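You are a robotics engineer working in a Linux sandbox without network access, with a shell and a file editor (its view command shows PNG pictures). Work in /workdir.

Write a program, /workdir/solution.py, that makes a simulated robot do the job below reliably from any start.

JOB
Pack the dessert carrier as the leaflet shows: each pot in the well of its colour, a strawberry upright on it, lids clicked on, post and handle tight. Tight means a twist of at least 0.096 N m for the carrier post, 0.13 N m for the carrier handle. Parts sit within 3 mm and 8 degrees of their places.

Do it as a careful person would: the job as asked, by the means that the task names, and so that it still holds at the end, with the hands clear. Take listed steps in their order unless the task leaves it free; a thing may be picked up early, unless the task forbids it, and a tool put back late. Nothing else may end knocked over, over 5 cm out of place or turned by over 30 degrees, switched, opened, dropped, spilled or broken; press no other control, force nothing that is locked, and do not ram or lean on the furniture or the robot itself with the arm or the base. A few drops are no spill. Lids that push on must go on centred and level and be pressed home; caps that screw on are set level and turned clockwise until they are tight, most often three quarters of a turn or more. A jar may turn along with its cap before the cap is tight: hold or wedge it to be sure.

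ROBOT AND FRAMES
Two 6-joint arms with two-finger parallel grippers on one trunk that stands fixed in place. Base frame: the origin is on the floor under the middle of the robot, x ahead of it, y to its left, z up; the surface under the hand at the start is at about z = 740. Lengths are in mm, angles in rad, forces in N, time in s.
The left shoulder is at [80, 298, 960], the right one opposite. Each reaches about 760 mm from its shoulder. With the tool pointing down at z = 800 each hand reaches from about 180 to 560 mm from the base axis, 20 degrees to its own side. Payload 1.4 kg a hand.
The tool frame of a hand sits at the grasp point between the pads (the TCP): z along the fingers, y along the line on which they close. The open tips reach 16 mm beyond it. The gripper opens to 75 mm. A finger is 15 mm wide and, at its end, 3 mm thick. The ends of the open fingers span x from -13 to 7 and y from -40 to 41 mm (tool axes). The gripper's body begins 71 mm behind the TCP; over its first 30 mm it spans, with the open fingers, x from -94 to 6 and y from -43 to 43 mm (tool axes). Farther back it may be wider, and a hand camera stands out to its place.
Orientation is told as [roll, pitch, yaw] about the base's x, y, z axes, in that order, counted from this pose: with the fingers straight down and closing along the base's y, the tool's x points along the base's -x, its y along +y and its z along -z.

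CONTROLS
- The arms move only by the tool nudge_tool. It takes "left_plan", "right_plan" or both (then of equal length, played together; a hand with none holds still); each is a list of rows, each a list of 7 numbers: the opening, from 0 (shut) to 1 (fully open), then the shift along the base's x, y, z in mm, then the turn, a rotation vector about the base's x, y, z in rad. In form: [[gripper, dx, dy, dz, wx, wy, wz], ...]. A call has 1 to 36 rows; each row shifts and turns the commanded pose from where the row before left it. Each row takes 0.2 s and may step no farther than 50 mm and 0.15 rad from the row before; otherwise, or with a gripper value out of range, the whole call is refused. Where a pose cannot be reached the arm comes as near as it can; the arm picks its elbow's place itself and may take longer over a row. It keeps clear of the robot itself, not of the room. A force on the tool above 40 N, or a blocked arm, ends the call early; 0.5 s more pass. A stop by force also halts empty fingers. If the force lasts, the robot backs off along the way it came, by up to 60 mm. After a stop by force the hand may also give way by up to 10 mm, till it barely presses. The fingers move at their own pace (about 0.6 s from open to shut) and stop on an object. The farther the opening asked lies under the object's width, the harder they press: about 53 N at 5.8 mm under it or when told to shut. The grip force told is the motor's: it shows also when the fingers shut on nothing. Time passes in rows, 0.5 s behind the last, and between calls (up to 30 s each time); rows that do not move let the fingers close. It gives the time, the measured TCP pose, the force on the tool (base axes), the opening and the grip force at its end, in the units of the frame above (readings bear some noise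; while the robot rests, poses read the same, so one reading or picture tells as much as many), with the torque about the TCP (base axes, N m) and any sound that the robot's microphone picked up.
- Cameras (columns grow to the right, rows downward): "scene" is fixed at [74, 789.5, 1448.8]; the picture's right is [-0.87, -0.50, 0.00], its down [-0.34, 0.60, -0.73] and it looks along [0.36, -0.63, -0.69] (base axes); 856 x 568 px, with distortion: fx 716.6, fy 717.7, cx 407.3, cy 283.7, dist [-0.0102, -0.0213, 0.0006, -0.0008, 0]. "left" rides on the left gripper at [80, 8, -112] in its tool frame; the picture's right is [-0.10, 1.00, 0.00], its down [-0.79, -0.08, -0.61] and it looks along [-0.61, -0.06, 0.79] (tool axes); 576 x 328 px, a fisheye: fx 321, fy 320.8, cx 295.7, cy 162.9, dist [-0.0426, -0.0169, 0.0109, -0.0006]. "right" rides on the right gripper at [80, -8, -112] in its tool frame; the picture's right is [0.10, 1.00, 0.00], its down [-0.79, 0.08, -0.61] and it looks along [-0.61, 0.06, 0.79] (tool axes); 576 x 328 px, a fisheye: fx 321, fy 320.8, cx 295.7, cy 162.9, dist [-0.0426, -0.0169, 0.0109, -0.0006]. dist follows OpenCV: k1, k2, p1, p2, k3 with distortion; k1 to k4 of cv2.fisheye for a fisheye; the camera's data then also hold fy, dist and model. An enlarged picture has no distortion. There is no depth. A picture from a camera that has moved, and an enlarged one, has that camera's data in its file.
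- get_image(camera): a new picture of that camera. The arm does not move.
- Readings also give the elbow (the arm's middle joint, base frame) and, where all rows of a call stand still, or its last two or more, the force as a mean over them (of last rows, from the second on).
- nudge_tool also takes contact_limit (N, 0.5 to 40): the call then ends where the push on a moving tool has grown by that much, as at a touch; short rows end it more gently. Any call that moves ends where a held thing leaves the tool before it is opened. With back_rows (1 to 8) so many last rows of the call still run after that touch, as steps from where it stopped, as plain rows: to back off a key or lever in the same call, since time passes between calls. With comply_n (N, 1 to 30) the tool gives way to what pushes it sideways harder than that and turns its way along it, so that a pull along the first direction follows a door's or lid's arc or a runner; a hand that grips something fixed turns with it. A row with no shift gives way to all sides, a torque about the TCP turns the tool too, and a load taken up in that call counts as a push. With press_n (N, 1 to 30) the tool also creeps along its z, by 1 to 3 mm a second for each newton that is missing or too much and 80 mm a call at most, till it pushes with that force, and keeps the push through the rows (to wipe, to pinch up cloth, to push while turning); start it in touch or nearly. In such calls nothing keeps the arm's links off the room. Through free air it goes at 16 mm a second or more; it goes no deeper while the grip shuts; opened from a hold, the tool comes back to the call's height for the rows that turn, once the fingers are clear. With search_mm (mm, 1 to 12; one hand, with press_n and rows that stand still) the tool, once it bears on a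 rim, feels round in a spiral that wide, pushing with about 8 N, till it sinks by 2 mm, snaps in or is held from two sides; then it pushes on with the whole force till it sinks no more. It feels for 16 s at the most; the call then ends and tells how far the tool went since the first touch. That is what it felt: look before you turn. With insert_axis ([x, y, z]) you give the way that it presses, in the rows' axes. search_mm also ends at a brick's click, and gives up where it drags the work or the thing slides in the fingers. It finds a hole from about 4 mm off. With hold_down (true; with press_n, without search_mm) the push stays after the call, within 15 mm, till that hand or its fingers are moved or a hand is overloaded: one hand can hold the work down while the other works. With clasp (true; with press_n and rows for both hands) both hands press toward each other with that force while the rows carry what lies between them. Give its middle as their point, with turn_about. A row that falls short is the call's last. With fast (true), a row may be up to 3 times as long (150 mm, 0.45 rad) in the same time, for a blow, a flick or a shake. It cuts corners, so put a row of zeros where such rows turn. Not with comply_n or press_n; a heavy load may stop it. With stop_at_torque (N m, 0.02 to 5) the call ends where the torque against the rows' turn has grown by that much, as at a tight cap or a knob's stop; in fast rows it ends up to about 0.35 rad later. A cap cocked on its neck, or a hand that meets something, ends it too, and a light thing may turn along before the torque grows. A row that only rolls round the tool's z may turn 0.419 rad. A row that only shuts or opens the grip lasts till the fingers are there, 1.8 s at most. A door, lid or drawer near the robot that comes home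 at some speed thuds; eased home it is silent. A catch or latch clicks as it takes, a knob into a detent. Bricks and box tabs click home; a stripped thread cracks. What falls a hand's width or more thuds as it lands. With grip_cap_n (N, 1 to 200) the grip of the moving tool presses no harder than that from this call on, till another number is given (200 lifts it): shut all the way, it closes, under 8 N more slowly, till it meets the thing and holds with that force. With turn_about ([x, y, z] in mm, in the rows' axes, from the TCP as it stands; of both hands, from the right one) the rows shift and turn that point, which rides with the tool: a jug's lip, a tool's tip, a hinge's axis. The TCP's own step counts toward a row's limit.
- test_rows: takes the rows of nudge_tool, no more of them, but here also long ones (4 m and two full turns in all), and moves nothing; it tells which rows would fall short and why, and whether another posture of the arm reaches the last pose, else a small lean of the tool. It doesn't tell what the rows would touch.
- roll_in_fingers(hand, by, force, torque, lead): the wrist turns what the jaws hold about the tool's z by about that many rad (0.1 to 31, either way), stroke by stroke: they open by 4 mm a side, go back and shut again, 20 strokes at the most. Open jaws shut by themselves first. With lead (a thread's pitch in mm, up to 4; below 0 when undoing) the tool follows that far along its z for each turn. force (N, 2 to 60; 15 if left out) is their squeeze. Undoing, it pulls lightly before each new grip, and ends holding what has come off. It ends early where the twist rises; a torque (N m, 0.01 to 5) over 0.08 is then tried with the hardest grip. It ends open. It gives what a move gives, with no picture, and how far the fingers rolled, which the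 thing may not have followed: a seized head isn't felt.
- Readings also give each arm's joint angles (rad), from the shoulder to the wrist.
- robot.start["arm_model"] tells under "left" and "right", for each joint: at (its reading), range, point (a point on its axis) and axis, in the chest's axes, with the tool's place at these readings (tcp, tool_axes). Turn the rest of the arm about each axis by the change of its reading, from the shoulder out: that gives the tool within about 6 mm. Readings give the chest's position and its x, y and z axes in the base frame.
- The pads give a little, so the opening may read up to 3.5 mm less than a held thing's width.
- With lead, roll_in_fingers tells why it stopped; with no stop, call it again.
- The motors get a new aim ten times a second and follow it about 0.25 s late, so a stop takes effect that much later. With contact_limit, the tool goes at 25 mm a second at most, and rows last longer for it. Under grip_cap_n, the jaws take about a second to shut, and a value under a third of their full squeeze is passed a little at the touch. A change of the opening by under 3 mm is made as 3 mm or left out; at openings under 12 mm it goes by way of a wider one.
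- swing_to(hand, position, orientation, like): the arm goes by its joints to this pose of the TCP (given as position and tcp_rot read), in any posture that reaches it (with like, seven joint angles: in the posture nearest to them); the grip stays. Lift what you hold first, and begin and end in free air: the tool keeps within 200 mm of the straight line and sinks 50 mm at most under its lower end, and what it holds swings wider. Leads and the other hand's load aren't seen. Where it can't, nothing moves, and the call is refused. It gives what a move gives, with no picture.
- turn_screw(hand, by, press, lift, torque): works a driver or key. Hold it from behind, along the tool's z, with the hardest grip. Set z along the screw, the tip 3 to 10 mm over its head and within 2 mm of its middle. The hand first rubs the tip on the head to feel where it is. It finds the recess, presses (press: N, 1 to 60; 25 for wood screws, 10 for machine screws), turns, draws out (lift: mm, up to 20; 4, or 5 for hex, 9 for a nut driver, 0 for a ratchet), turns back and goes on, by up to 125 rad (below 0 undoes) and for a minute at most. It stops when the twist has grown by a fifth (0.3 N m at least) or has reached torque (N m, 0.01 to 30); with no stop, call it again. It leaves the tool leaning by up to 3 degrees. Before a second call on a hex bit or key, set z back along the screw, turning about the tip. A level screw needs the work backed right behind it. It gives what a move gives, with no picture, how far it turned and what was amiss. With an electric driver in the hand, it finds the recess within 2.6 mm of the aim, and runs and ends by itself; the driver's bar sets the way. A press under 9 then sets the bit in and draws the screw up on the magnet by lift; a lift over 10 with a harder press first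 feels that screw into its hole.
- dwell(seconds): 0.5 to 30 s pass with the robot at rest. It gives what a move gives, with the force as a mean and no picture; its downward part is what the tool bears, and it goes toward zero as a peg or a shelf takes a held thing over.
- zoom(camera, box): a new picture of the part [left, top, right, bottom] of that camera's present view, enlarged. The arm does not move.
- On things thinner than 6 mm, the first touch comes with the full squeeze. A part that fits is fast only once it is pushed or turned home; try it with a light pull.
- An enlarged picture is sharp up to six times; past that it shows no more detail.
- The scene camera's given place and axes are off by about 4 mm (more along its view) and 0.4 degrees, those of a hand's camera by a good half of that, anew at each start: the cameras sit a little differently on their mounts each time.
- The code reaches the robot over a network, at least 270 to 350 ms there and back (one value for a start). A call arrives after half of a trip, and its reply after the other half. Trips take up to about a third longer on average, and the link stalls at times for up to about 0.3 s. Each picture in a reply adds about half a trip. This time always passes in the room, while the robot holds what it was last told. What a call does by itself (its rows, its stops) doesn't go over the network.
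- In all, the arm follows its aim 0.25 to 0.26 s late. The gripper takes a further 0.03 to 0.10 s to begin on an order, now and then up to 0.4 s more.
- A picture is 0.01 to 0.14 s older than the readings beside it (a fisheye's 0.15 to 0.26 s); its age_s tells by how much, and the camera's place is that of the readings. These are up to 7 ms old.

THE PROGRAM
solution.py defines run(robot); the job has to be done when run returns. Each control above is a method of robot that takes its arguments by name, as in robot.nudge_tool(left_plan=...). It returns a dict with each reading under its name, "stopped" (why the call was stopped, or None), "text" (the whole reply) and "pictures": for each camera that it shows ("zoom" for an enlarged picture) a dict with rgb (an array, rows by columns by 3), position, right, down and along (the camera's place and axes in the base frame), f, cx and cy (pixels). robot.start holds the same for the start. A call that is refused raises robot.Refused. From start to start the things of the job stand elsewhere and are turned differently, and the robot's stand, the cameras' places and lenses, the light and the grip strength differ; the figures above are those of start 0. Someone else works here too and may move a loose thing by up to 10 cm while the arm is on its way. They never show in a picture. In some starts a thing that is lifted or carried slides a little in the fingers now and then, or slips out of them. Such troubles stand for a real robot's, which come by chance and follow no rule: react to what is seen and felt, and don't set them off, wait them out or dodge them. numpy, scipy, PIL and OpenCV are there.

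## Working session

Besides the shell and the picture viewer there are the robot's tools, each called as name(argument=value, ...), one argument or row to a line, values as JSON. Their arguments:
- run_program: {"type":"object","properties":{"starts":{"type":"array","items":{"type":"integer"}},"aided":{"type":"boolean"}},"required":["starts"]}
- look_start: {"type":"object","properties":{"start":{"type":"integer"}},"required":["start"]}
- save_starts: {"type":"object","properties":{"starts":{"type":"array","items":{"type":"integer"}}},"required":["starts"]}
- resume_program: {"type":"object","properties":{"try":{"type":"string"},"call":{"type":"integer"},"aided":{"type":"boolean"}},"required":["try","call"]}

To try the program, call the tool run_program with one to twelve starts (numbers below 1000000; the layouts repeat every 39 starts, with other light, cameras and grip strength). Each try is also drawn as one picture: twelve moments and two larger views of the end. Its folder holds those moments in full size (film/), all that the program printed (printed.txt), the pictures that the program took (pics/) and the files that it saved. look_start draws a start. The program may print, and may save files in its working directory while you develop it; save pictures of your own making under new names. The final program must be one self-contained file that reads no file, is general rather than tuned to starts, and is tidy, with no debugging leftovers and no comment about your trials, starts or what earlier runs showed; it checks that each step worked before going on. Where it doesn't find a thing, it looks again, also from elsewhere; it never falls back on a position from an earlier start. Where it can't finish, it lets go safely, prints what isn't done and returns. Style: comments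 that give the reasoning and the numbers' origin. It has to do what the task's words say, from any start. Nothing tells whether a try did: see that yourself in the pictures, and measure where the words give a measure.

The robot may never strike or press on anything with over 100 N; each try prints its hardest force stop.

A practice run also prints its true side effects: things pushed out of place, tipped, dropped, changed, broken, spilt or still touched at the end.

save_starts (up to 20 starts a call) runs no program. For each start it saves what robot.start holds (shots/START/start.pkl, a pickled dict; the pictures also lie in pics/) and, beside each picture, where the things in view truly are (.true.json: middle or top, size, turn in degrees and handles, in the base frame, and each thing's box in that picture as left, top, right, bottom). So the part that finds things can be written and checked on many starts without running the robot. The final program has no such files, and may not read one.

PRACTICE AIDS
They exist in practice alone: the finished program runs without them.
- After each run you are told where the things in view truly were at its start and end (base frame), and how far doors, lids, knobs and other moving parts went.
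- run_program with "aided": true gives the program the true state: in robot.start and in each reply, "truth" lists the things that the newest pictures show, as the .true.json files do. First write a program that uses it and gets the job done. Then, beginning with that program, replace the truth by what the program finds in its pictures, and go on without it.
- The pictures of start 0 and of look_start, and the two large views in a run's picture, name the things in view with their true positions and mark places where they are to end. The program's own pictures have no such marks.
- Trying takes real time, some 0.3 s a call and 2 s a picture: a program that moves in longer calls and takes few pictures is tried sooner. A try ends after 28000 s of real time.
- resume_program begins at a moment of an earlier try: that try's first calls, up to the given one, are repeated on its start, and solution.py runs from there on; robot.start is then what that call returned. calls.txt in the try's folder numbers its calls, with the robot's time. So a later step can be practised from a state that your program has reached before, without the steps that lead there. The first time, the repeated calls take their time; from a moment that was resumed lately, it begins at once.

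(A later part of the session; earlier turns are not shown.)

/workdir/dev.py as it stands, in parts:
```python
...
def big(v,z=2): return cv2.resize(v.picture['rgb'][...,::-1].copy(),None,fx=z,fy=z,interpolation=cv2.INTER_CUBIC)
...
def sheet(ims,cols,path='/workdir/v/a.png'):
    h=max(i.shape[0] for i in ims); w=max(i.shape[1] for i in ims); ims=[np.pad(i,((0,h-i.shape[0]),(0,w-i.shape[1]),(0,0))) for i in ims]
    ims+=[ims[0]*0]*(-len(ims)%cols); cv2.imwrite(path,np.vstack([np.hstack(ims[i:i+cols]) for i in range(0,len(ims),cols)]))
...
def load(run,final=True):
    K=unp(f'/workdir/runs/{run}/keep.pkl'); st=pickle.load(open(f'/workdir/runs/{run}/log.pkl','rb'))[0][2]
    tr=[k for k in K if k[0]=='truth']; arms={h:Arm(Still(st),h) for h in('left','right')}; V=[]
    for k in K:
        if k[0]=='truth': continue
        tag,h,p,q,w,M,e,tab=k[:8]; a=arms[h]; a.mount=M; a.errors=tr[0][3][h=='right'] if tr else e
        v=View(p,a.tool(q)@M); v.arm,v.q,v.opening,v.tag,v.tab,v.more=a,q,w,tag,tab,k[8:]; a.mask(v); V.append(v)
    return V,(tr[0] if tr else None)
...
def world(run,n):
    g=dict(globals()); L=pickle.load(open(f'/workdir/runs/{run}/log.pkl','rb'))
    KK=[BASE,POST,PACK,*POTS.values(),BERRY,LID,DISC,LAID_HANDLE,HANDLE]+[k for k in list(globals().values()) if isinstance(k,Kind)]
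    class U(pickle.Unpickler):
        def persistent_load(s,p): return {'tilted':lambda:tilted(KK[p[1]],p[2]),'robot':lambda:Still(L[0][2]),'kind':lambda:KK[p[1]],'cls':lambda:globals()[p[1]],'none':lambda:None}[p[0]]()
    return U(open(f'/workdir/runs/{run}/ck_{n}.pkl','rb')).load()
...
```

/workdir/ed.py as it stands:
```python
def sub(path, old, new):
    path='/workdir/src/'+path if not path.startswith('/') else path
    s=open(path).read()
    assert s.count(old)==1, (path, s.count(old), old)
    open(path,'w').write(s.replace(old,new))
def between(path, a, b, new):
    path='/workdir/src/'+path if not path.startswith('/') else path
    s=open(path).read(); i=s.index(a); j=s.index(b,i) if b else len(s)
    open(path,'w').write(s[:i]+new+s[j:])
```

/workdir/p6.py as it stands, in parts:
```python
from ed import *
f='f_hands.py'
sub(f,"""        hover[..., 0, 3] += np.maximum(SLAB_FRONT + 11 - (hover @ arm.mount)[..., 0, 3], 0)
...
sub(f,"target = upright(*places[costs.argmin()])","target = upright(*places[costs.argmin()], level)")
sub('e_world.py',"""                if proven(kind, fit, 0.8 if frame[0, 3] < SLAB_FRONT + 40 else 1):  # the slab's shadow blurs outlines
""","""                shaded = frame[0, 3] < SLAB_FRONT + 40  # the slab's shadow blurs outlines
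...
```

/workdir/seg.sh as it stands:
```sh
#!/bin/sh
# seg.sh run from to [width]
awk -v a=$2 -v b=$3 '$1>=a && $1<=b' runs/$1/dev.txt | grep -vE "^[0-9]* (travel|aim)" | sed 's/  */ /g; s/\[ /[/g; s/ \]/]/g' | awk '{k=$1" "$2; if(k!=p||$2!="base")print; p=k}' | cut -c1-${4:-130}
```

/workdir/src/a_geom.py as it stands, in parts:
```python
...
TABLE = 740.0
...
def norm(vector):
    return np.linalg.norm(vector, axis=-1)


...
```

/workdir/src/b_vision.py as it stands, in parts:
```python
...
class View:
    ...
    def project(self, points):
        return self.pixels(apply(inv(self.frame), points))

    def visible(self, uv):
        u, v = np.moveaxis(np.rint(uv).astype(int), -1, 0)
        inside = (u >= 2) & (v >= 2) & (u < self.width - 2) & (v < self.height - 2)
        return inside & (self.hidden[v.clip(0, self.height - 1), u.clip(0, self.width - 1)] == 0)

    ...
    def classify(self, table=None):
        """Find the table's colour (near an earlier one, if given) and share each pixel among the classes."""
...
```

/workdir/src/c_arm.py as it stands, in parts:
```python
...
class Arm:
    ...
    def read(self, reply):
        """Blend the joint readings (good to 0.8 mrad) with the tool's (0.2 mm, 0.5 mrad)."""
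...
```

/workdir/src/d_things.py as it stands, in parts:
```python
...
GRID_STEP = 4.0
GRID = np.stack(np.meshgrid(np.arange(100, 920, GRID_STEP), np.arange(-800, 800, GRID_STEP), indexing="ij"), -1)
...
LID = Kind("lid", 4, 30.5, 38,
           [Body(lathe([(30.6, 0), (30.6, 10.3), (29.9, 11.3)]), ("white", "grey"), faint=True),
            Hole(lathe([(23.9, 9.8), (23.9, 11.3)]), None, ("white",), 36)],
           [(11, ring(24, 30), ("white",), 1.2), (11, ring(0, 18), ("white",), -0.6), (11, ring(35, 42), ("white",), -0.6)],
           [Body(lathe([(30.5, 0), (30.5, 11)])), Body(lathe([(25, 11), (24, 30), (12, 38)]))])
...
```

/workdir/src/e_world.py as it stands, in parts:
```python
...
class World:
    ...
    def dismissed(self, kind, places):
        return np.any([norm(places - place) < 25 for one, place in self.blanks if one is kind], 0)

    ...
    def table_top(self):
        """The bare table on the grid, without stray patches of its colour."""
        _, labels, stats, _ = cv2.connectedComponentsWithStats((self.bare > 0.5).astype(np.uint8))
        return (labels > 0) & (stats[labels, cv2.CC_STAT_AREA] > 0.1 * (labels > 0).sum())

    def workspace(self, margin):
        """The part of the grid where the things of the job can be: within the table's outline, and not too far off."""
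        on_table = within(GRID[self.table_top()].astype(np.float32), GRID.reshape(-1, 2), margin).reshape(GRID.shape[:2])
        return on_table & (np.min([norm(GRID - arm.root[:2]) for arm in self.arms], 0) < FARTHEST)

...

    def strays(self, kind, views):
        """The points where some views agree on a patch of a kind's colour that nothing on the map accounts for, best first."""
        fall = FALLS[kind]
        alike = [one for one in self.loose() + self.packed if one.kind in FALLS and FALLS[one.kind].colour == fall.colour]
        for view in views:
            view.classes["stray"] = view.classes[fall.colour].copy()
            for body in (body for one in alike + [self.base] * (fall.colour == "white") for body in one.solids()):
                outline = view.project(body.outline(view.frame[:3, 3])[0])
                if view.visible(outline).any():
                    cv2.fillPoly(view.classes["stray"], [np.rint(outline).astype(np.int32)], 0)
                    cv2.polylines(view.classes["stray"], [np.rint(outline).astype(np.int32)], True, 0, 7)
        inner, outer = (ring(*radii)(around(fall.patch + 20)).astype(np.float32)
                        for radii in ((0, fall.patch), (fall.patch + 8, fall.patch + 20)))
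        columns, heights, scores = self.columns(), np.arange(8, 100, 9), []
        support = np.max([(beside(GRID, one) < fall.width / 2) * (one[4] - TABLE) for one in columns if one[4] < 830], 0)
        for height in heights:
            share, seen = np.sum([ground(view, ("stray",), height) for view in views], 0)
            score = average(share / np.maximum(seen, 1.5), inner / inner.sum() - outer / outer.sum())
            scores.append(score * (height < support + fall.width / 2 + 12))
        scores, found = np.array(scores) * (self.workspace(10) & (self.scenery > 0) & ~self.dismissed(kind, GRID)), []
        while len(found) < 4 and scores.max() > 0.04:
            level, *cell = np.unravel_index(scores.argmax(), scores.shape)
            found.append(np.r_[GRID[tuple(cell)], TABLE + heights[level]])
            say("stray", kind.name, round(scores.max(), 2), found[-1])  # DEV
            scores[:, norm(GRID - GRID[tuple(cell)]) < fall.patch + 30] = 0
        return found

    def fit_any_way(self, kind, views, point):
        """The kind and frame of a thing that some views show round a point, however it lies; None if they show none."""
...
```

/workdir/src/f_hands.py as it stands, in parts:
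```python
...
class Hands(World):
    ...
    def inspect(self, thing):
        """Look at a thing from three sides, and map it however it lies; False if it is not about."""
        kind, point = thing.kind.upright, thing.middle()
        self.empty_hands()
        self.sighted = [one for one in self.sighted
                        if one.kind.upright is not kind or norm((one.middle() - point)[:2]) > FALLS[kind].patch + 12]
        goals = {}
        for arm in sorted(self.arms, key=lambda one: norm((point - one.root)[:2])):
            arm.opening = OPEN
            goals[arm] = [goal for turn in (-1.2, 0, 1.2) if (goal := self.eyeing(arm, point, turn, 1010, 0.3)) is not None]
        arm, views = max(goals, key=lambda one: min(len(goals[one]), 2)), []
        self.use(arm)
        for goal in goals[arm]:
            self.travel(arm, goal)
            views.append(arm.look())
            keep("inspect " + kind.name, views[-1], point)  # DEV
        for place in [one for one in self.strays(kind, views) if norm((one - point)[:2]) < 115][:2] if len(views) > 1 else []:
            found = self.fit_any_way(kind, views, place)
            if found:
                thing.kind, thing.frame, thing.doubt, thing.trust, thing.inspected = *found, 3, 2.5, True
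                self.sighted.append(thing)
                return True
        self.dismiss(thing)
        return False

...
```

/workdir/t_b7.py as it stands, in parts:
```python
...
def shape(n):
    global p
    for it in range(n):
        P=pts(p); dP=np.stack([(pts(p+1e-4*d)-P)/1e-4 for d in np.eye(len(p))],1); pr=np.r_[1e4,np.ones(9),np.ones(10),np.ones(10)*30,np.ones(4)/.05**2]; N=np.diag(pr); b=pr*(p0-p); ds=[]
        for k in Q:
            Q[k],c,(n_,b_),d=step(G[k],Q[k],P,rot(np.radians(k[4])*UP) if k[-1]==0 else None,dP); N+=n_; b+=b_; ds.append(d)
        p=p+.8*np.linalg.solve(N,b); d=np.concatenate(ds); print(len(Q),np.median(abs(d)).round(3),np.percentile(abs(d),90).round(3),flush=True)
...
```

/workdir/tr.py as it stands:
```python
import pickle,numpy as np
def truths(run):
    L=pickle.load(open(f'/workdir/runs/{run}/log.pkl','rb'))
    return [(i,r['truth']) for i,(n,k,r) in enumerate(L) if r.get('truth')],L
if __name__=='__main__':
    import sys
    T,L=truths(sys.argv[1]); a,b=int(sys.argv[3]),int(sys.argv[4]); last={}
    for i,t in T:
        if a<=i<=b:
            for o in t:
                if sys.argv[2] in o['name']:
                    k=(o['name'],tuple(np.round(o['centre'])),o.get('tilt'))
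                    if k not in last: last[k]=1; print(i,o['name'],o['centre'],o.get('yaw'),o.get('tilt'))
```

```bash
cd /workdir && cat dev.py; cat t_e7.py
```

```text
import glob,pickle,time,json,os,sys
exec(''.join(open(f).read() for f in sorted(glob.glob('/workdir/src/*.py'))))
np.set_printoptions(linewidth=200,suppress=True,precision=2)
COL=dict(table=(170,140,110),white=(255,255,255),black=(0,0,0),grey=(110,110,110),yellow=(0,255,255),pink=(200,150,255),purple=(200,0,160),brown=(20,60,120),red=(0,0,255),blue=(255,60,0),wood=(90,170,210),green=(80,200,80),floor=(0,120,255))
def classimg(v): return sum(v.classes[k][...,None]*np.array(c) /255 for k,c in COL.items()).astype(np.uint8)
def big(v,z=2): return cv2.resize(v.picture['rgb'][...,::-1].copy(),None,fx=z,fy=z,interpolation=cv2.INTER_CUBIC)
def dots(im,uv,z,col,r=12):
    for a in uv:
        if np.isfinite(a).all() and abs(a).max()<5000: cv2.circle(im,tuple(int(t) for t in((a+.5)*z-.5)*16),r,col,-1,cv2.LINE_AA,4)
def draw(f,z=2,k=0,im=None):
    v,fr=f.place(f.x)[k][:2]; im=big(v,z) if im is None else im
    for i,P,uv,n,c in f.seen:
        if i==k: dots(im,uv,z,(0,0,255),14); dots(im,v.pixels(apply(fr,P)),z,(0,255,0))
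    return im
def sheet(ims,cols,path='/workdir/v/a.png'):
    h=max(i.shape[0] for i in ims); w=max(i.shape[1] for i in ims); ims=[np.pad(i,((0,h-i.shape[0]),(0,w-i.shape[1]),(0,0))) for i in ims]
    ims+=[ims[0]*0]*(-len(ims)%cols); cv2.imwrite(path,np.vstack([np.hstack(ims[i:i+cols]) for i in range(0,len(ims),cols)]))
class Still:
    class Refused(Exception): pass
    def __init__(s,st): s.start=st
    def get_image(s,camera): return s.start
def start(s): return pickle.load(open(f'/workdir/shots/{s}/start.pkl','rb'))
DEG=np.array([1,1,1,57.3,57.3,57.3])
def unp(p):
    f=open(p,'rb'); K=[]
    while True:
        try: K.append(pickle.load(f))
        except Exception: return K[0] if K and isinstance(K[0],list) else K
def load(run,final=True):
    K=unp(f'/workdir/runs/{run}/keep.pkl'); st=pickle.load(open(f'/workdir/runs/{run}/log.pkl','rb'))[0][2]
    tr=[k for k in K if k[0]=='truth']; arms={h:Arm(Still(st),h) for h in('left','right')}; V=[]
    for k in K:
        if k[0]=='truth': continue
        tag,h,p,q,w,M,e,tab=k[:8]; a=arms[h]; a.mount=M; a.errors=tr[0][3][h=='right'] if tr else e
        v=View(p,a.tool(q)@M); v.arm,v.q,v.opening,v.tag,v.tab,v.more=a,q,w,tag,tab,k[8:]; a.mask(v); V.append(v)
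    return V,(tr[0] if tr else None)
def crop(v,P,r=70,z=3,im=None):
    u=v.project(np.array(P)).astype(int); im=big(v,z) if im is None else im; im=np.pad(im,((r*z*2,)*2,(r*z*2,)*2,(0,0))); u=u.clip(0,[575,327])
    return im[(u[1]+r)*z:(u[1]+3*r)*z,(u[0]+r)*z:(u[0]+3*r)*z]
def tagxy(v): return eval(v.tag[v.tag.index('['):])

def history(run,name):
    L=pickle.load(open(f'/workdir/runs/{run}/log.pkl','rb')); a=Arm(Still(L[0][2]),name); C=a.forward(a.q); H=[]
    for i,(n,k,r) in enumerate(L):
        if n=='swing_to' and k['hand']==name: C=pose(k['position'],Rotation.from_euler('xyz',k['orientation']).as_matrix()@DOWN_AXES)
        if n=='nudge_tool' and name+'_plan' in k:
            rows=[]
            for row in k[name+'_plan']: C=nudged(C,np.array(row[1:])); rows.append(a.backward(C))
            a.read(r); H.append((i,np.array(rows),a.q.copy(),a.width,a.force,a.torque))
    return a,H
def world(run,n):
    g=dict(globals()); L=pickle.load(open(f'/workdir/runs/{run}/log.pkl','rb'))
    KK=[BASE,POST,PACK,*POTS.values(),BERRY,LID,DISC,LAID_HANDLE,HANDLE]+[k for k in list(globals().values()) if isinstance(k,Kind)]
    class U(pickle.Unpickler):
        def persistent_load(s,p): return {'tilted':lambda:tilted(KK[p[1]],p[2]),'robot':lambda:Still(L[0][2]),'kind':lambda:KK[p[1]],'cls':lambda:globals()[p[1]],'none':lambda:None}[p[0]]()
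    return U(open(f'/workdir/runs/{run}/ck_{n}.pkl','rb')).load()
def say(*a): pass
def keep(*a): pass
def show(W): print([(t.kind.name[:4],*map(int,t.frame[:3,3]),t.trust) for t in W.sighted])
exec(open('dev.py').read())
import re
for run in sys.argv[1:]:
    V,tr=load(run); n=min(int(re.findall(r'ck_(\d+)',p)[0]) for p in glob.glob(f'runs/{run}/ck_*.pkl')); W=world(run,n)
    old=[(t.kind.name,t.frame[:2,3].copy()) for t in W.loose()]
    S=[v for v in V if 'survey' in v.tag]; W.sighted=[]; W.blanks=[]; t0=time.process_time()
    for v in S: v.classify(v.tab); v.arm.held=None; W.observe(v)
    new=[(t.kind.name,t.frame[:2,3].copy()) for t in W.loose()]
    same=lambda a,B: any(a[0]==b[0] and norm(a[1]-b[1])<8 for b in B)
    print(run,len(old),len(new),'all',len(W.sighted),'lost',[a for a in old if not same(a,new)],'gained',[a for a in new if not same(a,old)],'extra',[(t.kind.name[:5],*map(int,t.frame[:2,3]),round(t.trust,1)) for t in W.sighted if t not in W.loose()],round(time.process_time()-t0),flush=True)
```

```bash
cd /workdir && ./seg.sh 039_start283 710 1040 170 | head -70; python3 tr.py 039_start283 lid 560 900 | tail -22
```

```text
710 base 0.72 288 [-0.16 0.19 0.76 0.34 -0.25 0.12] [0.34 0.27 0.48 0.22 0.27 0.19]
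710 CHECK lid 0.91 86 [-0.85 -0.35 0.24 -0.04 -0.05 0.]
710 CKPT click a lid onto the purple pot None
733 plan lid [412.66 -95.42 740.26] 0.0 1 0.26 3
736 unspotted 0.03 3
742 stray lid 0.53 [628. -172. 775.]
742 stray lid 0.47 [660. -36. 748.]
742 stray lid 0.37 [684. -200. 748.]
742 stray lid 0.35 [660. 168. 775.]
771 stray lid 0.49 [656. 172. 757.]
771 stray lid 0.48 [668. -192. 748.]
771 stray lid 0.46 [640. -56. 775.]
771 stray lid 0.31 [648. 44. 766.]
777 stray lid 0.46 [652. 164. 766.]
777 stray lid 0.44 [664. -176. 757.]
777 stray lid 0.4 [656. -60. 766.]
777 stray lid 0.36 [776. 192. 766.]
777 anyway lid [652. 164. 766.] (np.float64(0.25), 56, array([-0.93, 0.11, -0.35]), array([641.94, 169.21, 740.]), np.float64(-13.0), np.int64(-99))
784 stray lid 0.5 [652. -184. 766.]
784 stray lid 0.42 [640. 152. 766.]
784 stray lid 0.4 [644. -56. 766.]
784 stray lid 0.32 [732. 200. 748.]
784 anyway lid [652. -184. 766.] (np.float64(0.25), 53, array([-0.62, -0.67, -0.41]), array([647.25, -192.54, 740.]), np.float64(-11.0), np.int64(-99))
790 stray lid 0.56 [680. 180. 766.]
790 stray lid 0.46 [644. -176. 766.]
790 stray lid 0.4 [644. -56. 766.]
790 stray lid 0.39 [780. -212. 757.]
790 anyway lid [644. -56. 766.] (np.float64(0.29), 68, array([0.46, -0.8 , -0.38]), array([657.92, -57.83, 740.]), np.float64(-9.0), np.int64(-99))
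797 stray lid 0.66 [644. -172. 784.]
797 stray lid 0.49 [692. -220. 748.]
797 stray lid 0.45 [764. 196. 775.]
797 stray lid 0.35 [660. -72. 748.]
826 stray lid 0.41 [648. -176. 766.]
826 stray lid 0.35 [676. 188. 748.]
826 stray lid 0.32 [660. -72. 748.]
826 stray lid 0.31 [648. 132. 766.]
832 stray lid 0.46 [672. 192. 748.]
832 stray lid 0.45 [644. -184. 775.]
832 stray lid 0.39 [636. 136. 775.]
832 stray lid 0.35 [660. -40. 748.]
832 anyway lid [644. -184. 775.] (np.float64(0.36), 76, array([-0.89, 0.09, -0.44]), array([636.89, -180.52, 740.]), np.float64(7.0), np.int64(-99))
839 stray lid 0.42 [776. 192. 766.]
839 stray lid 0.39 [640. -152. 775.]
839 stray lid 0.37 [660. -72. 757.]
839 stray lid 0.36 [660. 140. 748.]
839 anyway lid [776. 192. 766.] (np.float64(0.21), 49, array([0.03, -0.99, -0.14]), array([772.57, 191.08, 740.]), np.float64(-25.0), np.int64(-99))
839 anyway lid [660. 140. 748.] None
846 stray lid 0.44 [640. -200. 784.]
846 stray lid 0.44 [648. 148. 775.]
846 stray lid 0.41 [780. -208. 757.]
846 stray lid 0.4 [704. 184. 748.]
853 stray lid 0.55 [676. -216. 748.]
853 stray lid 0.49 [636. -152. 784.]
853 stray lid 0.34 [656. 20. 766.]
853 stray lid 0.34 [788. -252. 748.]
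853 anyway lid [656. 20. 766.] (np.float64(0.26), 68, array([0.21, 0.06, 0.98]), array([660.3 , 20.36, 747.99]), np.float64(-15.0), np.int64(-99))
853 TROUBLE no lid is to be seen
882 base 0.0 0 [0. 0. 0. 0. 0. 0.] [4. 4. 3. 0.46 0.46 1.72]
882 plan lid [410.38 -53.55 740.15] 0.0 0 0.26 29
885 unspotted 0.12 9
892 stray lid 0.55 [664. -188. 748.]
892 stray lid 0.54 [668. 180. 748.]
892 stray lid 0.5 [612. -152. 784.]
892 stray lid 0.46 [660. -80. 748.]
915 plan lid [411.4 -96.11 740.35] 0.0 1 0.26 3
918 unspotted 0.0 0
924 stray lid 0.52 [632. -172. 775.]
924 stray lid 0.46 [660. -36. 748.]
924 stray lid 0.39 [692. -200. 757.]
924 stray lid 0.36 [660. 168. 775.]
616 dome lid [310.0, 83.0, 833.0] 150.0 2
617 dome lid [311.0, 85.0, 844.0] 150.0 2
619 dome lid [309.0, 82.0, 828.0] 150.0 2
621 dome lid [309.0, 83.0, 828.0] 150.0 2
623 dome lid [309.0, 83.0, 827.0] 150.0 2
625 dome lid [309.0, 84.0, 827.0] 150.0 2
626 dome lid [310.0, 82.0, 826.0] 150.0 0
635 dome lid [233.0, -496.0, 759.0] 47.0 0
638 dome lid [233.0, -497.0, 759.0] 47.0 0
640 dome lid [233.0, -497.0, 794.0] 47.0 0
641 dome lid [406.0, -68.0, 759.0] 134.0 180
692 dome lid [230.0, -241.0, 759.0] -133.0 0
694 dome lid [231.0, -241.0, 794.0] -133.0 0
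695 dome lid [366.0, -4.0, 870.0] -22.0 0
697 dome lid [361.0, 1.0, 870.0] -22.0 0
698 dome lid [358.0, 1.0, 839.0] -23.0 0
699 dome lid [359.0, 2.0, 838.0] -23.0 0
700 dome lid [358.0, 1.0, 827.0] -22.0 1
704 dome lid [359.0, 1.0, 827.0] -22.0 1
706 dome lid [358.0, 1.0, 826.0] -22.0 1
707 dome lid [359.0, 2.0, 826.0] -22.0 1
708 dome lid [358.0, 1.0, 826.0] -22.0 0
```

View /workdir/runs/039_start283/film.png

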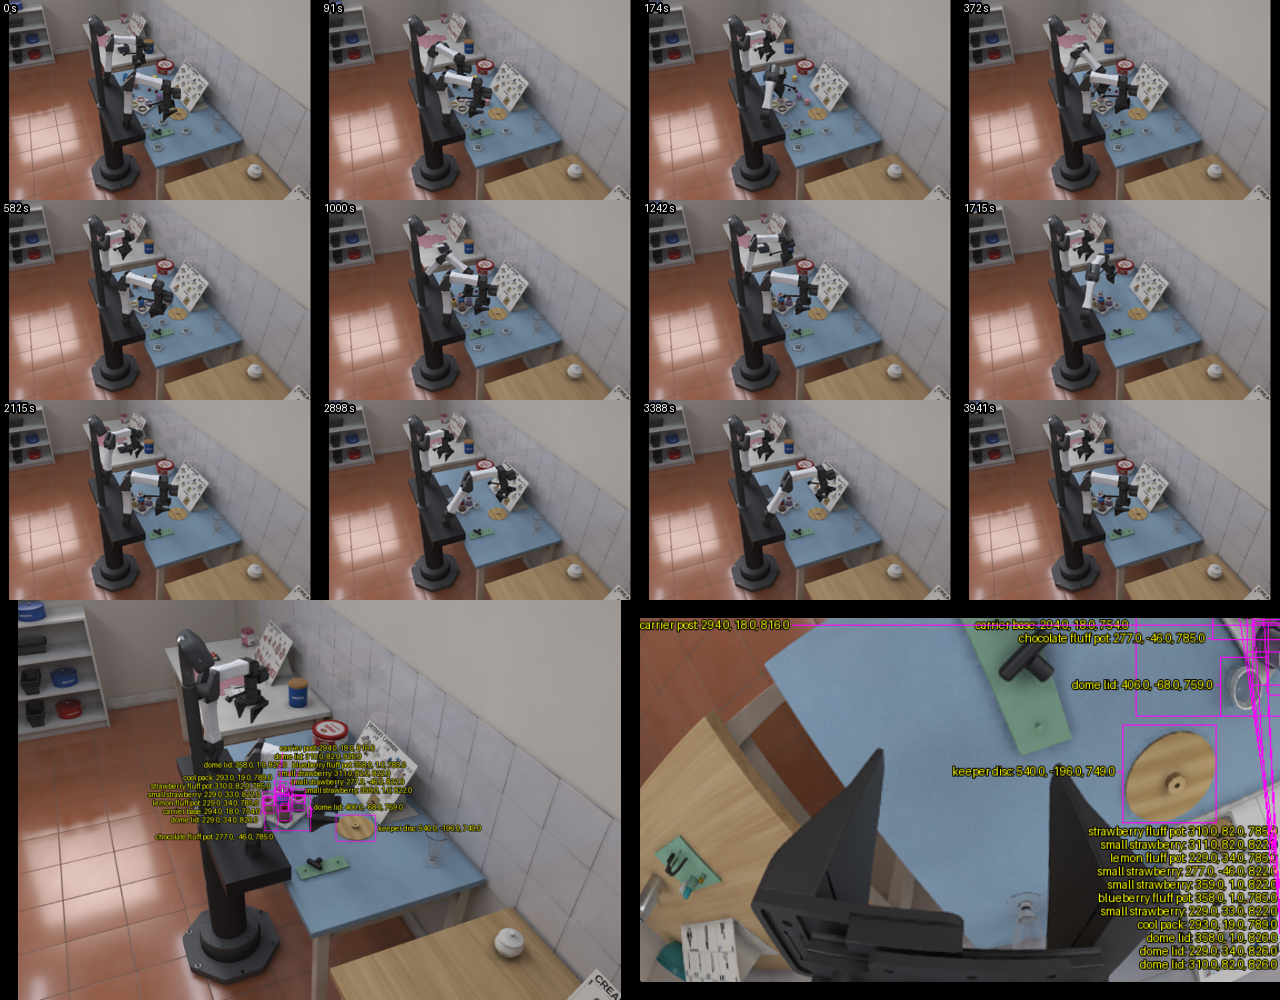

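```bash
cd /workdir && cat > t_g1.py <<'EOF'
exec(open('dev.py').read())
run='039_start283'
V,tr=load(run); W=world(run,710)
S=[v for v in V if 'inspect lid' in v.tag]
print(len(S),[np.round(v.more[0]) for v in S[:9]])
im=np.zeros(GRID.shape[:2]+(3,),np.uint8)
im[W.table_top()]=(120,80,0); im[W.scenery==0]=(0,0,255); im[W.scenery==3]=(0,160,255); im[~W.workspace(10)]//=2
for p in [(664,-188),(668,180),(612,-152),(648,-76),(660,-36),(776,192),(406,-68)]:
    i,j=((np.array(p)-GRID[0,0])/4).astype(int); cv2.circle(im,(int(j),int(i)),2,(255,255,255),-1)
im=cv2.resize(im[::-1,::-1],None,fx=2,fy=2,interpolation=cv2.INTER_NEAREST)
for v in S[:3]: v.classify(v.tab)
sheet([im]+[big(v,1.4) for v in S[:3]],2)
EOF
python3 t_g1.py
```

```text
168 [array([415., -56., 759.]), array([415., -56., 759.]), array([415., -56., 759.]), array([413., -95., 759.]), array([413., -95., 759.]), array([413., -95., 759.]), array([656., 172., 757.]), array([656., 172., 757.]), array([656., 172., 757.])]
```

View /workdir/v/a.png

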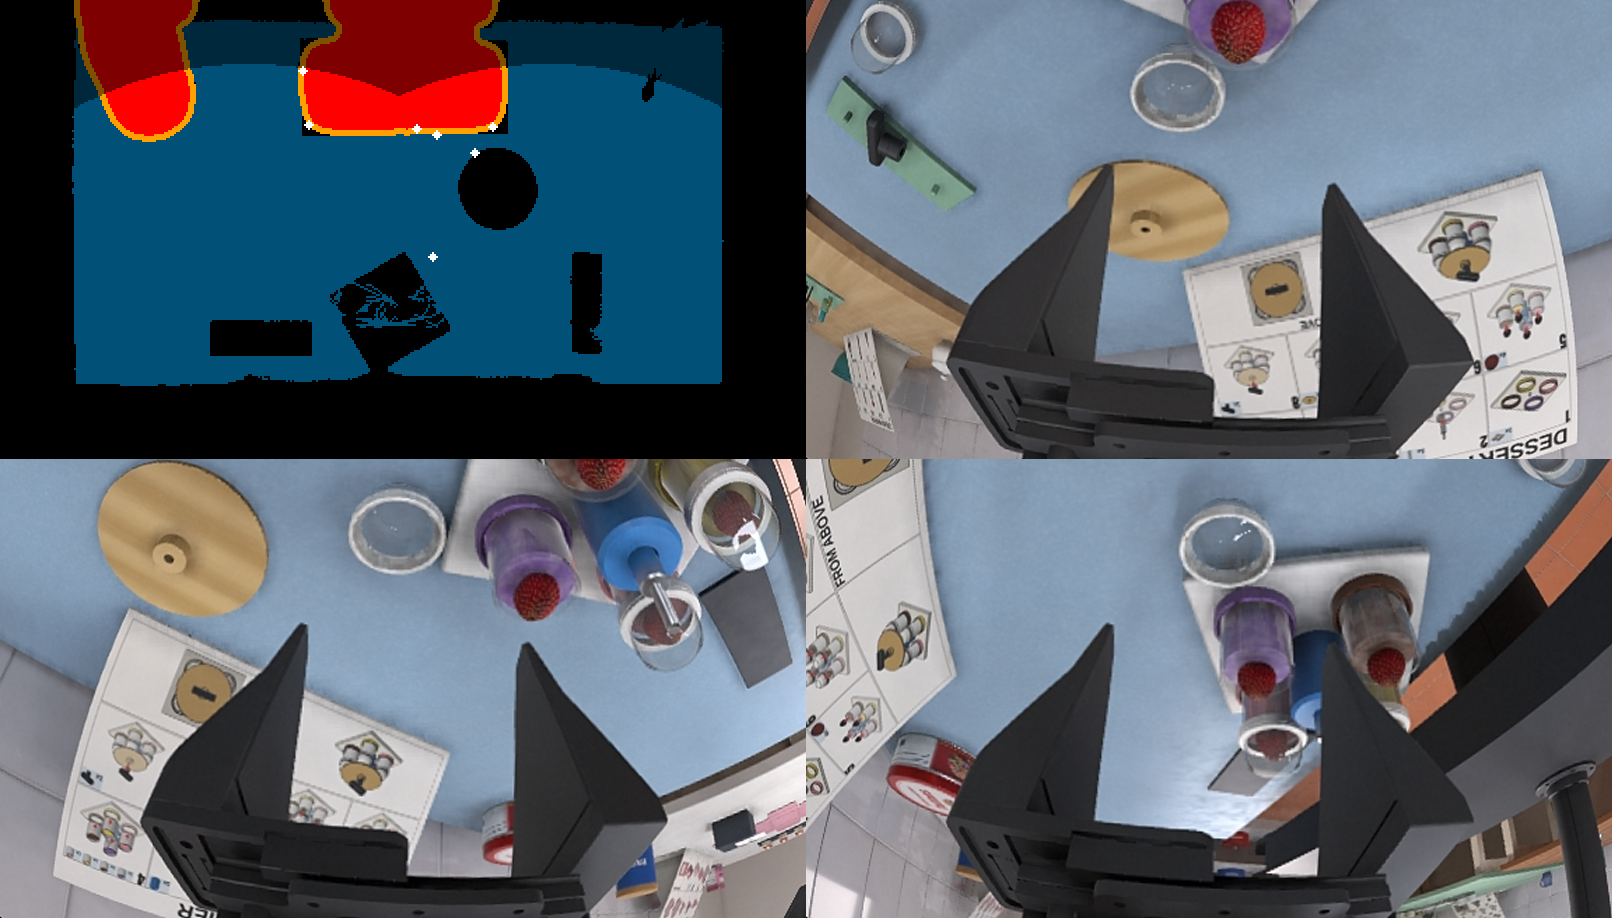

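```bash
cd /workdir && cp -r src src_bak39 && cat > /tmp/e.py <<'EOF'
exec(open('ed.py').read())
sub('e_world.py','''    def strays(self, kind, views):
        """The points where some views agree on a patch of a kind's colour that nothing on the map accounts for, best first."""
''','''    def strays(self, kind, views, where=True):
        """The points where some views agree on a patch of a kind's colour that nothing on the map accounts for, best first."""
''')
sub('e_world.py','''                    cv2.polylines(view.classes["stray"], [np.rint(outline).astype(np.int32)], True, 0, 7)
''','''                    cv2.polylines(view.classes["stray"], [np.rint(outline).astype(np.int32)], True, 0, 7)
            patches = cv2.connectedComponents((view.classes["stray"] > 64).astype(np.uint8))[1]
            uv = view.project(np.insert(GRID[self.scenery < GRID_STEP], 2, TABLE, axis=1))
            columns, rows = uv[view.visible(uv)].astype(int).T
            view.classes["stray"][np.isin(patches, patches[rows, columns])] = 0  # these are parts of the scenery
''')
sub('e_world.py','''(self.workspace(10) & (self.scenery > 0) & ~self.dismissed(kind, GRID)), []''','''(where & self.workspace(10) & (self.scenery > 0) & ~self.dismissed(kind, GRID)), []''')
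sub('f_hands.py','''        for place in [one for one in self.strays(kind, views) if norm((one - point)[:2]) < 115][:2] if len(views) > 1 else []:''','''        for place in self.strays(kind, views, norm(GRID - point[:2]) < 115)[:2] if len(views) > 1 else []:''')
EOF
python3 /tmp/e.py; sed -n 1,110p src/b_vision.py; cat > t_g1.py <<'EOF'
exec(open('dev.py').read())
def say(*a): print(*a)
run='039_start283'
V,tr=load(run); W=world(run,710)
S=[v for v in V if 'inspect lid' in v.tag]
for k in (0,3,6,9):
    vs=S[k:k+3]
    for v in vs: v.classify(v.tab)
    p=vs[0].more[0]; print('---',p)
    W.blanks=[]
    pts=W.strays(LID,vs)
    if k<6:
        for q in W.strays(LID,vs,norm(GRID-p[:2])<115)[:1]: print(W.fit_any_way(LID,vs,q)[1][:3,3])
EOF
python3 t_g1.py
```

```text
# -------------------------------------------------------------------- colour

# Colours relative to the table top's, which cancels each camera's cast and exposure:
# (log R/G, log B/G, least and greatest log brightness, spread of the first two).
PALETTE = {
    "table": [(0.0, 0.0, -0.55, 0.2, 0.035)],
    "white": [(0.19, -0.15, -0.15, 0.5, 0.04)],
    "black": [(0.18, -0.11, -2.2, -0.75, 0.06)],
    "grey": [(0.15, -0.07, -0.75, -0.35, 0.04)],
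    "yellow": [(0.24, -0.72, -0.55, 0.25, 0.06), (0.22, -0.52, -0.35, 0.25, 0.055)],
    "pink": [(0.48, -0.04, -0.4, 0.3, 0.05), (0.60, 0.0, -0.5, 0.1, 0.05), (0.38, -0.04, -0.3, 0.25, 0.04)],
    "purple": [(0.28, 0.18, -0.55, 0.1, 0.06), (0.42, 0.38, -0.8, -0.1, 0.07)],
    "brown": [(0.36, -0.23, -0.75, -0.2, 0.06), (0.56, -0.36, -1.3, -0.45, 0.07)],
    "red": [(1.2, -0.12, -1.6, -0.6, 0.17)],
    "blue": [(-0.48, 0.29, -0.9, -0.1, 0.09)],
    "wood": [(0.34, -0.48, -0.4, 0.15, 0.04)],
    "green": [(-0.06, -0.29, -0.4, 0.15, 0.045)],
    "floor": [(0.68, -0.38, -0.45, 0.1, 0.06)],
}
FLAVOURS = ("yellow", "pink", "purple", "brown")
DARK = 8.0  # added before taking logarithms, so that the grain in dark pixels stays small


def log_colour(rgb, table):
    level = np.log(rgb + DARK) - np.log(table + DARK)
    return np.stack([level[..., 0] - level[..., 1], level[..., 2] - level[..., 1], level.mean(-1)])


class View:
    """A picture with its lens, its colour classes and the camera's pose (x right, y down, z along)."""

    def __init__(self, picture, frame):
        self.picture, self.frame = picture, frame
        self.rgb = picture["rgb"]
        self.height, self.width = self.rgb.shape[:2]
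        self.hidden = np.zeros((self.height, self.width), np.uint8)
        self.classes, self.table = {}, None

    def pixels(self, points):
        """Where points, given in the camera's frame, appear."""
        lens, (x, y, z) = self.picture, np.moveaxis(points, -1, 0)
        k = lens.get("dist")
        if lens.get("model") == "fisheye":
            radius = np.maximum(np.hypot(x, y), 1e-9)
            angle = np.minimum(np.arctan2(radius, z), 1.5)
            scale = angle * np.polyval([k[3], k[2], k[1], k[0], 1], angle ** 2) / radius
            u, v = x * scale, y * scale
        else:
            u, v = x / np.maximum(z, 1), y / np.maximum(z, 1)
            if k is not None:
                r2 = np.minimum(u * u + v * v, 1.5)
                scale = np.polyval([k[4], k[1], k[0], 1], r2)
                u, v = (u * scale + 2 * k[2] * u * v + k[3] * (r2 + 2 * u * u),
                        v * scale + 2 * k[3] * u * v + k[2] * (r2 + 2 * v * v))
        return np.stack([lens["cx"] + lens["f"] * u, lens["cy"] + lens.get("fy", lens["f"]) * v], -1)

    def project(self, points):
        return self.pixels(apply(inv(self.frame), points))

    def visible(self, uv):
        u, v = np.moveaxis(np.rint(uv).astype(int), -1, 0)
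        inside = (u >= 2) & (v >= 2) & (u < self.width - 2) & (v < self.height - 2)
        return inside & (self.hidden[v.clip(0, self.height - 1), u.clip(0, self.width - 1)] == 0)

    def colours(self, uv):
        return np.stack([map_coordinates(self.rgb[..., c], [uv[..., 1], uv[..., 0]], float, 1, "nearest")
                         for c in range(3)], -1)

    def classify(self, table=None):
        """Find the table's colour (near an earlier one, if given) and share each pixel among the classes."""
        smooth = cv2.GaussianBlur(self.rgb.astype(np.float32), (0, 0), 0.6)
        few = smooth[::3, ::3][self.hidden[::3, ::3] == 0]
        if table is None:  # the table is the commonest colour that is bluer than it is red
            blue = few[(few[:, 2] > 1.06 * few[:, 0]) & (few[:, 2] < 1.8 * few[:, 0]) & (few[:, 1] > few[:, 0])
                       & (few[:, 1] > 60)]
            table = np.median(blue if len(blue) > 50 else few, axis=0)
        for spread in (0.08, 0.05):
            u, v, level = log_colour(few, table)
            same = few[(np.hypot(u, v) < spread) & (abs(level) < 0.5)]
            if len(same) > 400:
                same = same[same[:, 1] >= np.percentile(same[:, 1], 25)]  # without the shadows
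                table = np.median(same, axis=0)
        self.table, colour = table, log_colour(smooth, table).astype(np.float32)
        scores = {}
        for name, kinds in PALETTE.items():
            best = np.full(self.hidden.shape, 1e3, np.float32)
            for u, v, low, high, spread in kinds:
                shades = [(u, v, low, high)]
                for level in np.arange(high, low, -0.1):  # bright shades are clipped in overexposed pictures
                    rgb = (table + DARK) * np.exp(np.array([u, 0, v]) - (u + v) / 3 + level) - DARK
                    if rgb.max() > 255 and (rgb.min() < 215 or name in ("table", "white")):
                        clipped = log_colour(np.minimum(rgb, 255), table)
                        shades.append((*clipped, clipped[2]))
                for a, b, low, high in np.float32(shades):
                    hue = ((colour[0] - a) ** 2 + (colour[1] - b) ** 2) / np.float32(spread ** 2)
                    best = np.minimum(best, hue + 100 * (colour[2] - colour[2].clip(low, high)) ** 2)
            scores[name] = 1 / (1 + best / 4) ** 4
        total = sum(scores.values()) + 1e-4
        self.classes = {name: (255 * score / total).astype(np.uint8) for name, score in scores.items()}
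        return self

    def share(self, names, uv):
        """How far the colour at some pixels is one of the named ones, from 0 to 1."""
        image, maps = sum(self.classes[name] for name in names), uv.reshape(-1, *uv.shape[-2:]).astype(np.float32)
        return cv2.remap(image, maps, None, cv2.INTER_LINEAR).reshape(uv.shape[:-1]) / np.float32(255)


# ------------------------------------------------------------------ outlines

RING = np.linspace(0, 2 * np.pi, 72, endpoint=False)
--- [414.57 -55.65 759.23]
stray lid 0.3 [404. -72. 775.]
stray lid 0.27 [ 228. -244.  748.]
stray lid 0.14 [144. 120. 748.]
stray lid 0.09 [176.  64. 802.]
stray lid 0.3 [404. -72. 775.]
stray lid 0.05 [360. -28. 838.]
stray lid 0.05 [452. -32. 748.]
anyway lid [404. -72. 775.] (np.float64(0.69), 182, array([ 0.01,  0.01, -1.  ]), array([402.78, -68.16, 740.  ]), np.float64(99.0), np.int64(-99))
[402.78 -68.16 740.  ]
--- [412.66 -95.42 759.26]
stray lid 0.3 [404. -68. 775.]
stray lid 0.06 [140.  88. 748.]
stray lid 0.05 [460. -40. 748.]
stray lid 0.05 [ 580. -200.  766.]
stray lid 0.3 [404. -68. 775.]
stray lid 0.05 [460. -40. 748.]
anyway lid [404. -68. 775.] (np.float64(0.73), 193, array([ 0.01,  0.01, -1.  ]), array([402.74, -67.8 , 740.  ]), np.float64(103.0), np.int64(-99))
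[402.74 -67.8  740.  ]
--- [656. 172. 757.]
stray lid 0.11 [ 412. -112.  748.]
stray lid 0.08 [408. -48. 793.]
stray lid 0.05 [ 608. -212.  748.]
stray lid 0.05 [408.  16. 838.]
--- [ 668. -192.  748.]
stray lid 0.17 [ 736. -504.  748.]
stray lid 0.08 [ 692. -460.  775.]
stray lid 0.05 [ 528. -204.  793.]
stray lid 0.05 [404. -72. 757.]
```

```bash
cd /workdir && ./seg.sh 039_start292 395 560 170 | head -50; ls runs/039_start292/ck_*; cat t_e8.py
```

```text
395 base 0.65 213 [-0.45 0.69 1.1 -0.19 -0.08 -0.03] [0.23 0.2 0.35 0.14 0.24 0.15]
395 centre 0.92 24 [-0.36 -0.97 -0.01] [0.33 -0.32 -2.31]
399 base 0.68 254 [1.18 -0.39 1.38 -0.07 -0.37 0.03] [0.31 0.22 0.52 0.22 0.27 0.16]
399 CHECK strawberry 1.0 40 [-0.31 -0.01 -0.01 -0. 0. 0.]
399 CKPT put a strawberry on the purple pot None
403 stray strawberry 0.48 [184. 188. 748.]
403 anyway strawberry [184. 188. 748.] (np.float64(1.0), 40, array([0.08, -0.09, 0.99]), array([184.81, 188.55, 740.]), np.float64(27.0), np.float64(23.0))
403 plan strawberry [184.81 188.55 740.] 2.5 0 -0.18 5
405 hover strawberry [-2.75 0.68 0.1 0. -0. 0.]
407 near 0.0 0 [0. 0. 0. 0. 0. 0.]
408 plan strawberry [182.06 189.23 740.1] 2.8 0 -0.18 5
410 hover strawberry [0.22 0.07 0.05 0. -0. 0.]
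412 near 0.0 0 [0. 0. 0. 0. 0. 0.]
413 plan strawberry [182.29 189.3 740.15] 2.7 0 -0.18 5
415 hover strawberry [0.02 -0.05 -0.15 0. 0. 0.]
417 near 0.0 0 [0. 0. 0. 0. 0. 0.]
418 plan strawberry [182.31 189.25 740.] 2.7 0 -0.18 5
420 hover strawberry [0.12 0.04 0.06 -0. -0. 0.]
422 near 0.0 0 [0. 0. 0. 0. 0. 0.]
423 plan strawberry [182.43 189.29 740.07] 2.7 0 -0.18 5
425 hover strawberry [-0.08 0.02 -0.03 -0. -0. 0.]
427 near 0.0 0 [0. 0. 0. 0. 0. 0.]
428 plan strawberry [182.35 189.32 740.04] 2.7 0 -0.18 5
430 hover strawberry [0.26 0.1 -0.04 0. 0. 0.]
432 near 0.0 0 [0. 0. 0. 0. 0. 0.]
433 plan strawberry [182.61 189.42 740.] 2.7 0 -0.18 5
435 hover strawberry [-0.18 -0.09 0.08 -0. -0. 0.]
437 near 0.0 0 [0. 0. 0. 0. 0. 0.]
438 plan strawberry [182.42 189.33 740.08] 2.7 0 -0.18 5
440 hover strawberry [-0.41 0.34 0.02 -0. -0. 0.]
442 near 0.0 0 [0. 0. 0. 0. 0. 0.]
443 plan strawberry [182.01 189.67 740.1] 2.8 0 -0.18 5
445 hover strawberry [0.32 -0.9 -0.01 0. 0. 0.]
447 near 0.0 0 [0. 0. 0. 0. 0. 0.]
448 plan strawberry [182.33 188.77 740.09] 2.7 0 -0.18 5
450 hover strawberry [0.24 0.04 0.02 0. 0. 0.]
452 near 0.0 0 [0. 0. 0. 0. 0. 0.]
453 plan strawberry [182.57 188.8 740.11] 2.7 0 -0.18 5
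455 hover strawberry [-0.36 0.64 -0.04 -0. -0. 0.]
457 near 0.0 0 [0. 0. 0. 0. 0. 0.]
458 TROUBLE the strawberry could not be picked up
488 base 0.0 0 [0. 0. 0. 0. 0. 0.] [4. 4. 3. 0.46 0.46 1.72]
488 plan strawberry [182.43 189.41 740.07] 2.7 0 -0.18 5
491 hover strawberry [-0.49 -0.36 0.05 -0. -0. 0.]
493 near 0.0 0 [0. 0. 0. 0. 0. 0.]
494 plan strawberry [181.94 189.06 740.12] 2.8 0 -0.18 5
496 hover strawberry [0.27 0.19 -0.05 0. 0. 0.]
498 near 0.0 0 [0. 0. 0. 0. 0. 0.]
499 plan strawberry [182.21 189.24 740.07] 2.7 0 -0.18 5
501 hover strawberry [0.08 0.16 -0.07 -0. 0. 0.]
runs/039_start292/ck_195.pkl
runs/039_start292/ck_217.pkl
runs/039_start292/ck_237.pkl
runs/039_start292/ck_257.pkl
runs/039_start292/ck_277.pkl
runs/039_start292/ck_297.pkl
runs/039_start292/ck_325.pkl
runs/039_start292/ck_370.pkl
runs/039_start292/ck_399.pkl
runs/039_start292/ck_48.pkl
runs/039_start292/ck_74.pkl
runs/039_start292/ck_822.pkl
exec(open('dev.py').read())
W=world('031_start195',1175); W.arms[0].partner,W.arms[1].partner=W.arms[::-1]
W.map_scenery(); show(W); print(W.base.frame[:3,3])
k=tilted(BERRY,106); t=Thing(k,upright(700.5,135,yaw=np.arctan2(-.75,.61)),3)
sh=holds(k)[0]; tools=t.frame@sh
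for arm in W.arms:
    print(arm.name,'room',arm.room(arm.solve(tools)).T); print(W.rate_pick(arm,t,tools).T)
    s=W.scenery; W.scenery=s*0+999; print('no scenery',W.rate_pick(arm,t,tools).T); W.scenery=s
im=np.dstack([W.table_top()*120,(W.scenery<=0)*255,W.green*255]).astype(np.uint8); c=((np.array([700,135])-GRID[0,0])/4).astype(int); cv2.circle(im,(int(c[1]),int(c[0])),3,(255,255,255),-1)
a=cv2.resize(im[::-1,::-1],None,fx=2,fy=2,interpolation=0); b=cv2.imread(sorted(glob.glob('runs/031_start195/film/*.png'))[-1]); sheet([a,b],2)
print('-----'); arm=W.arms[0]; T=tools[6:,:3]; hover=W.hovering(arm,T)
for n,P in (('at',T),('b24',backed(T,24)),('hover',hover),('raised',raised(T,35))):
    q=arm.solve(P); print(n,'room',arm.room(q).T.round(2).tolist(),'elb',q[:,1,2],'true',arm.backward(P)[:,1,2]); print('   clear',W.clearance(arm,q,hand_points(43),W.columns([t])).T.round(0).tolist())
```

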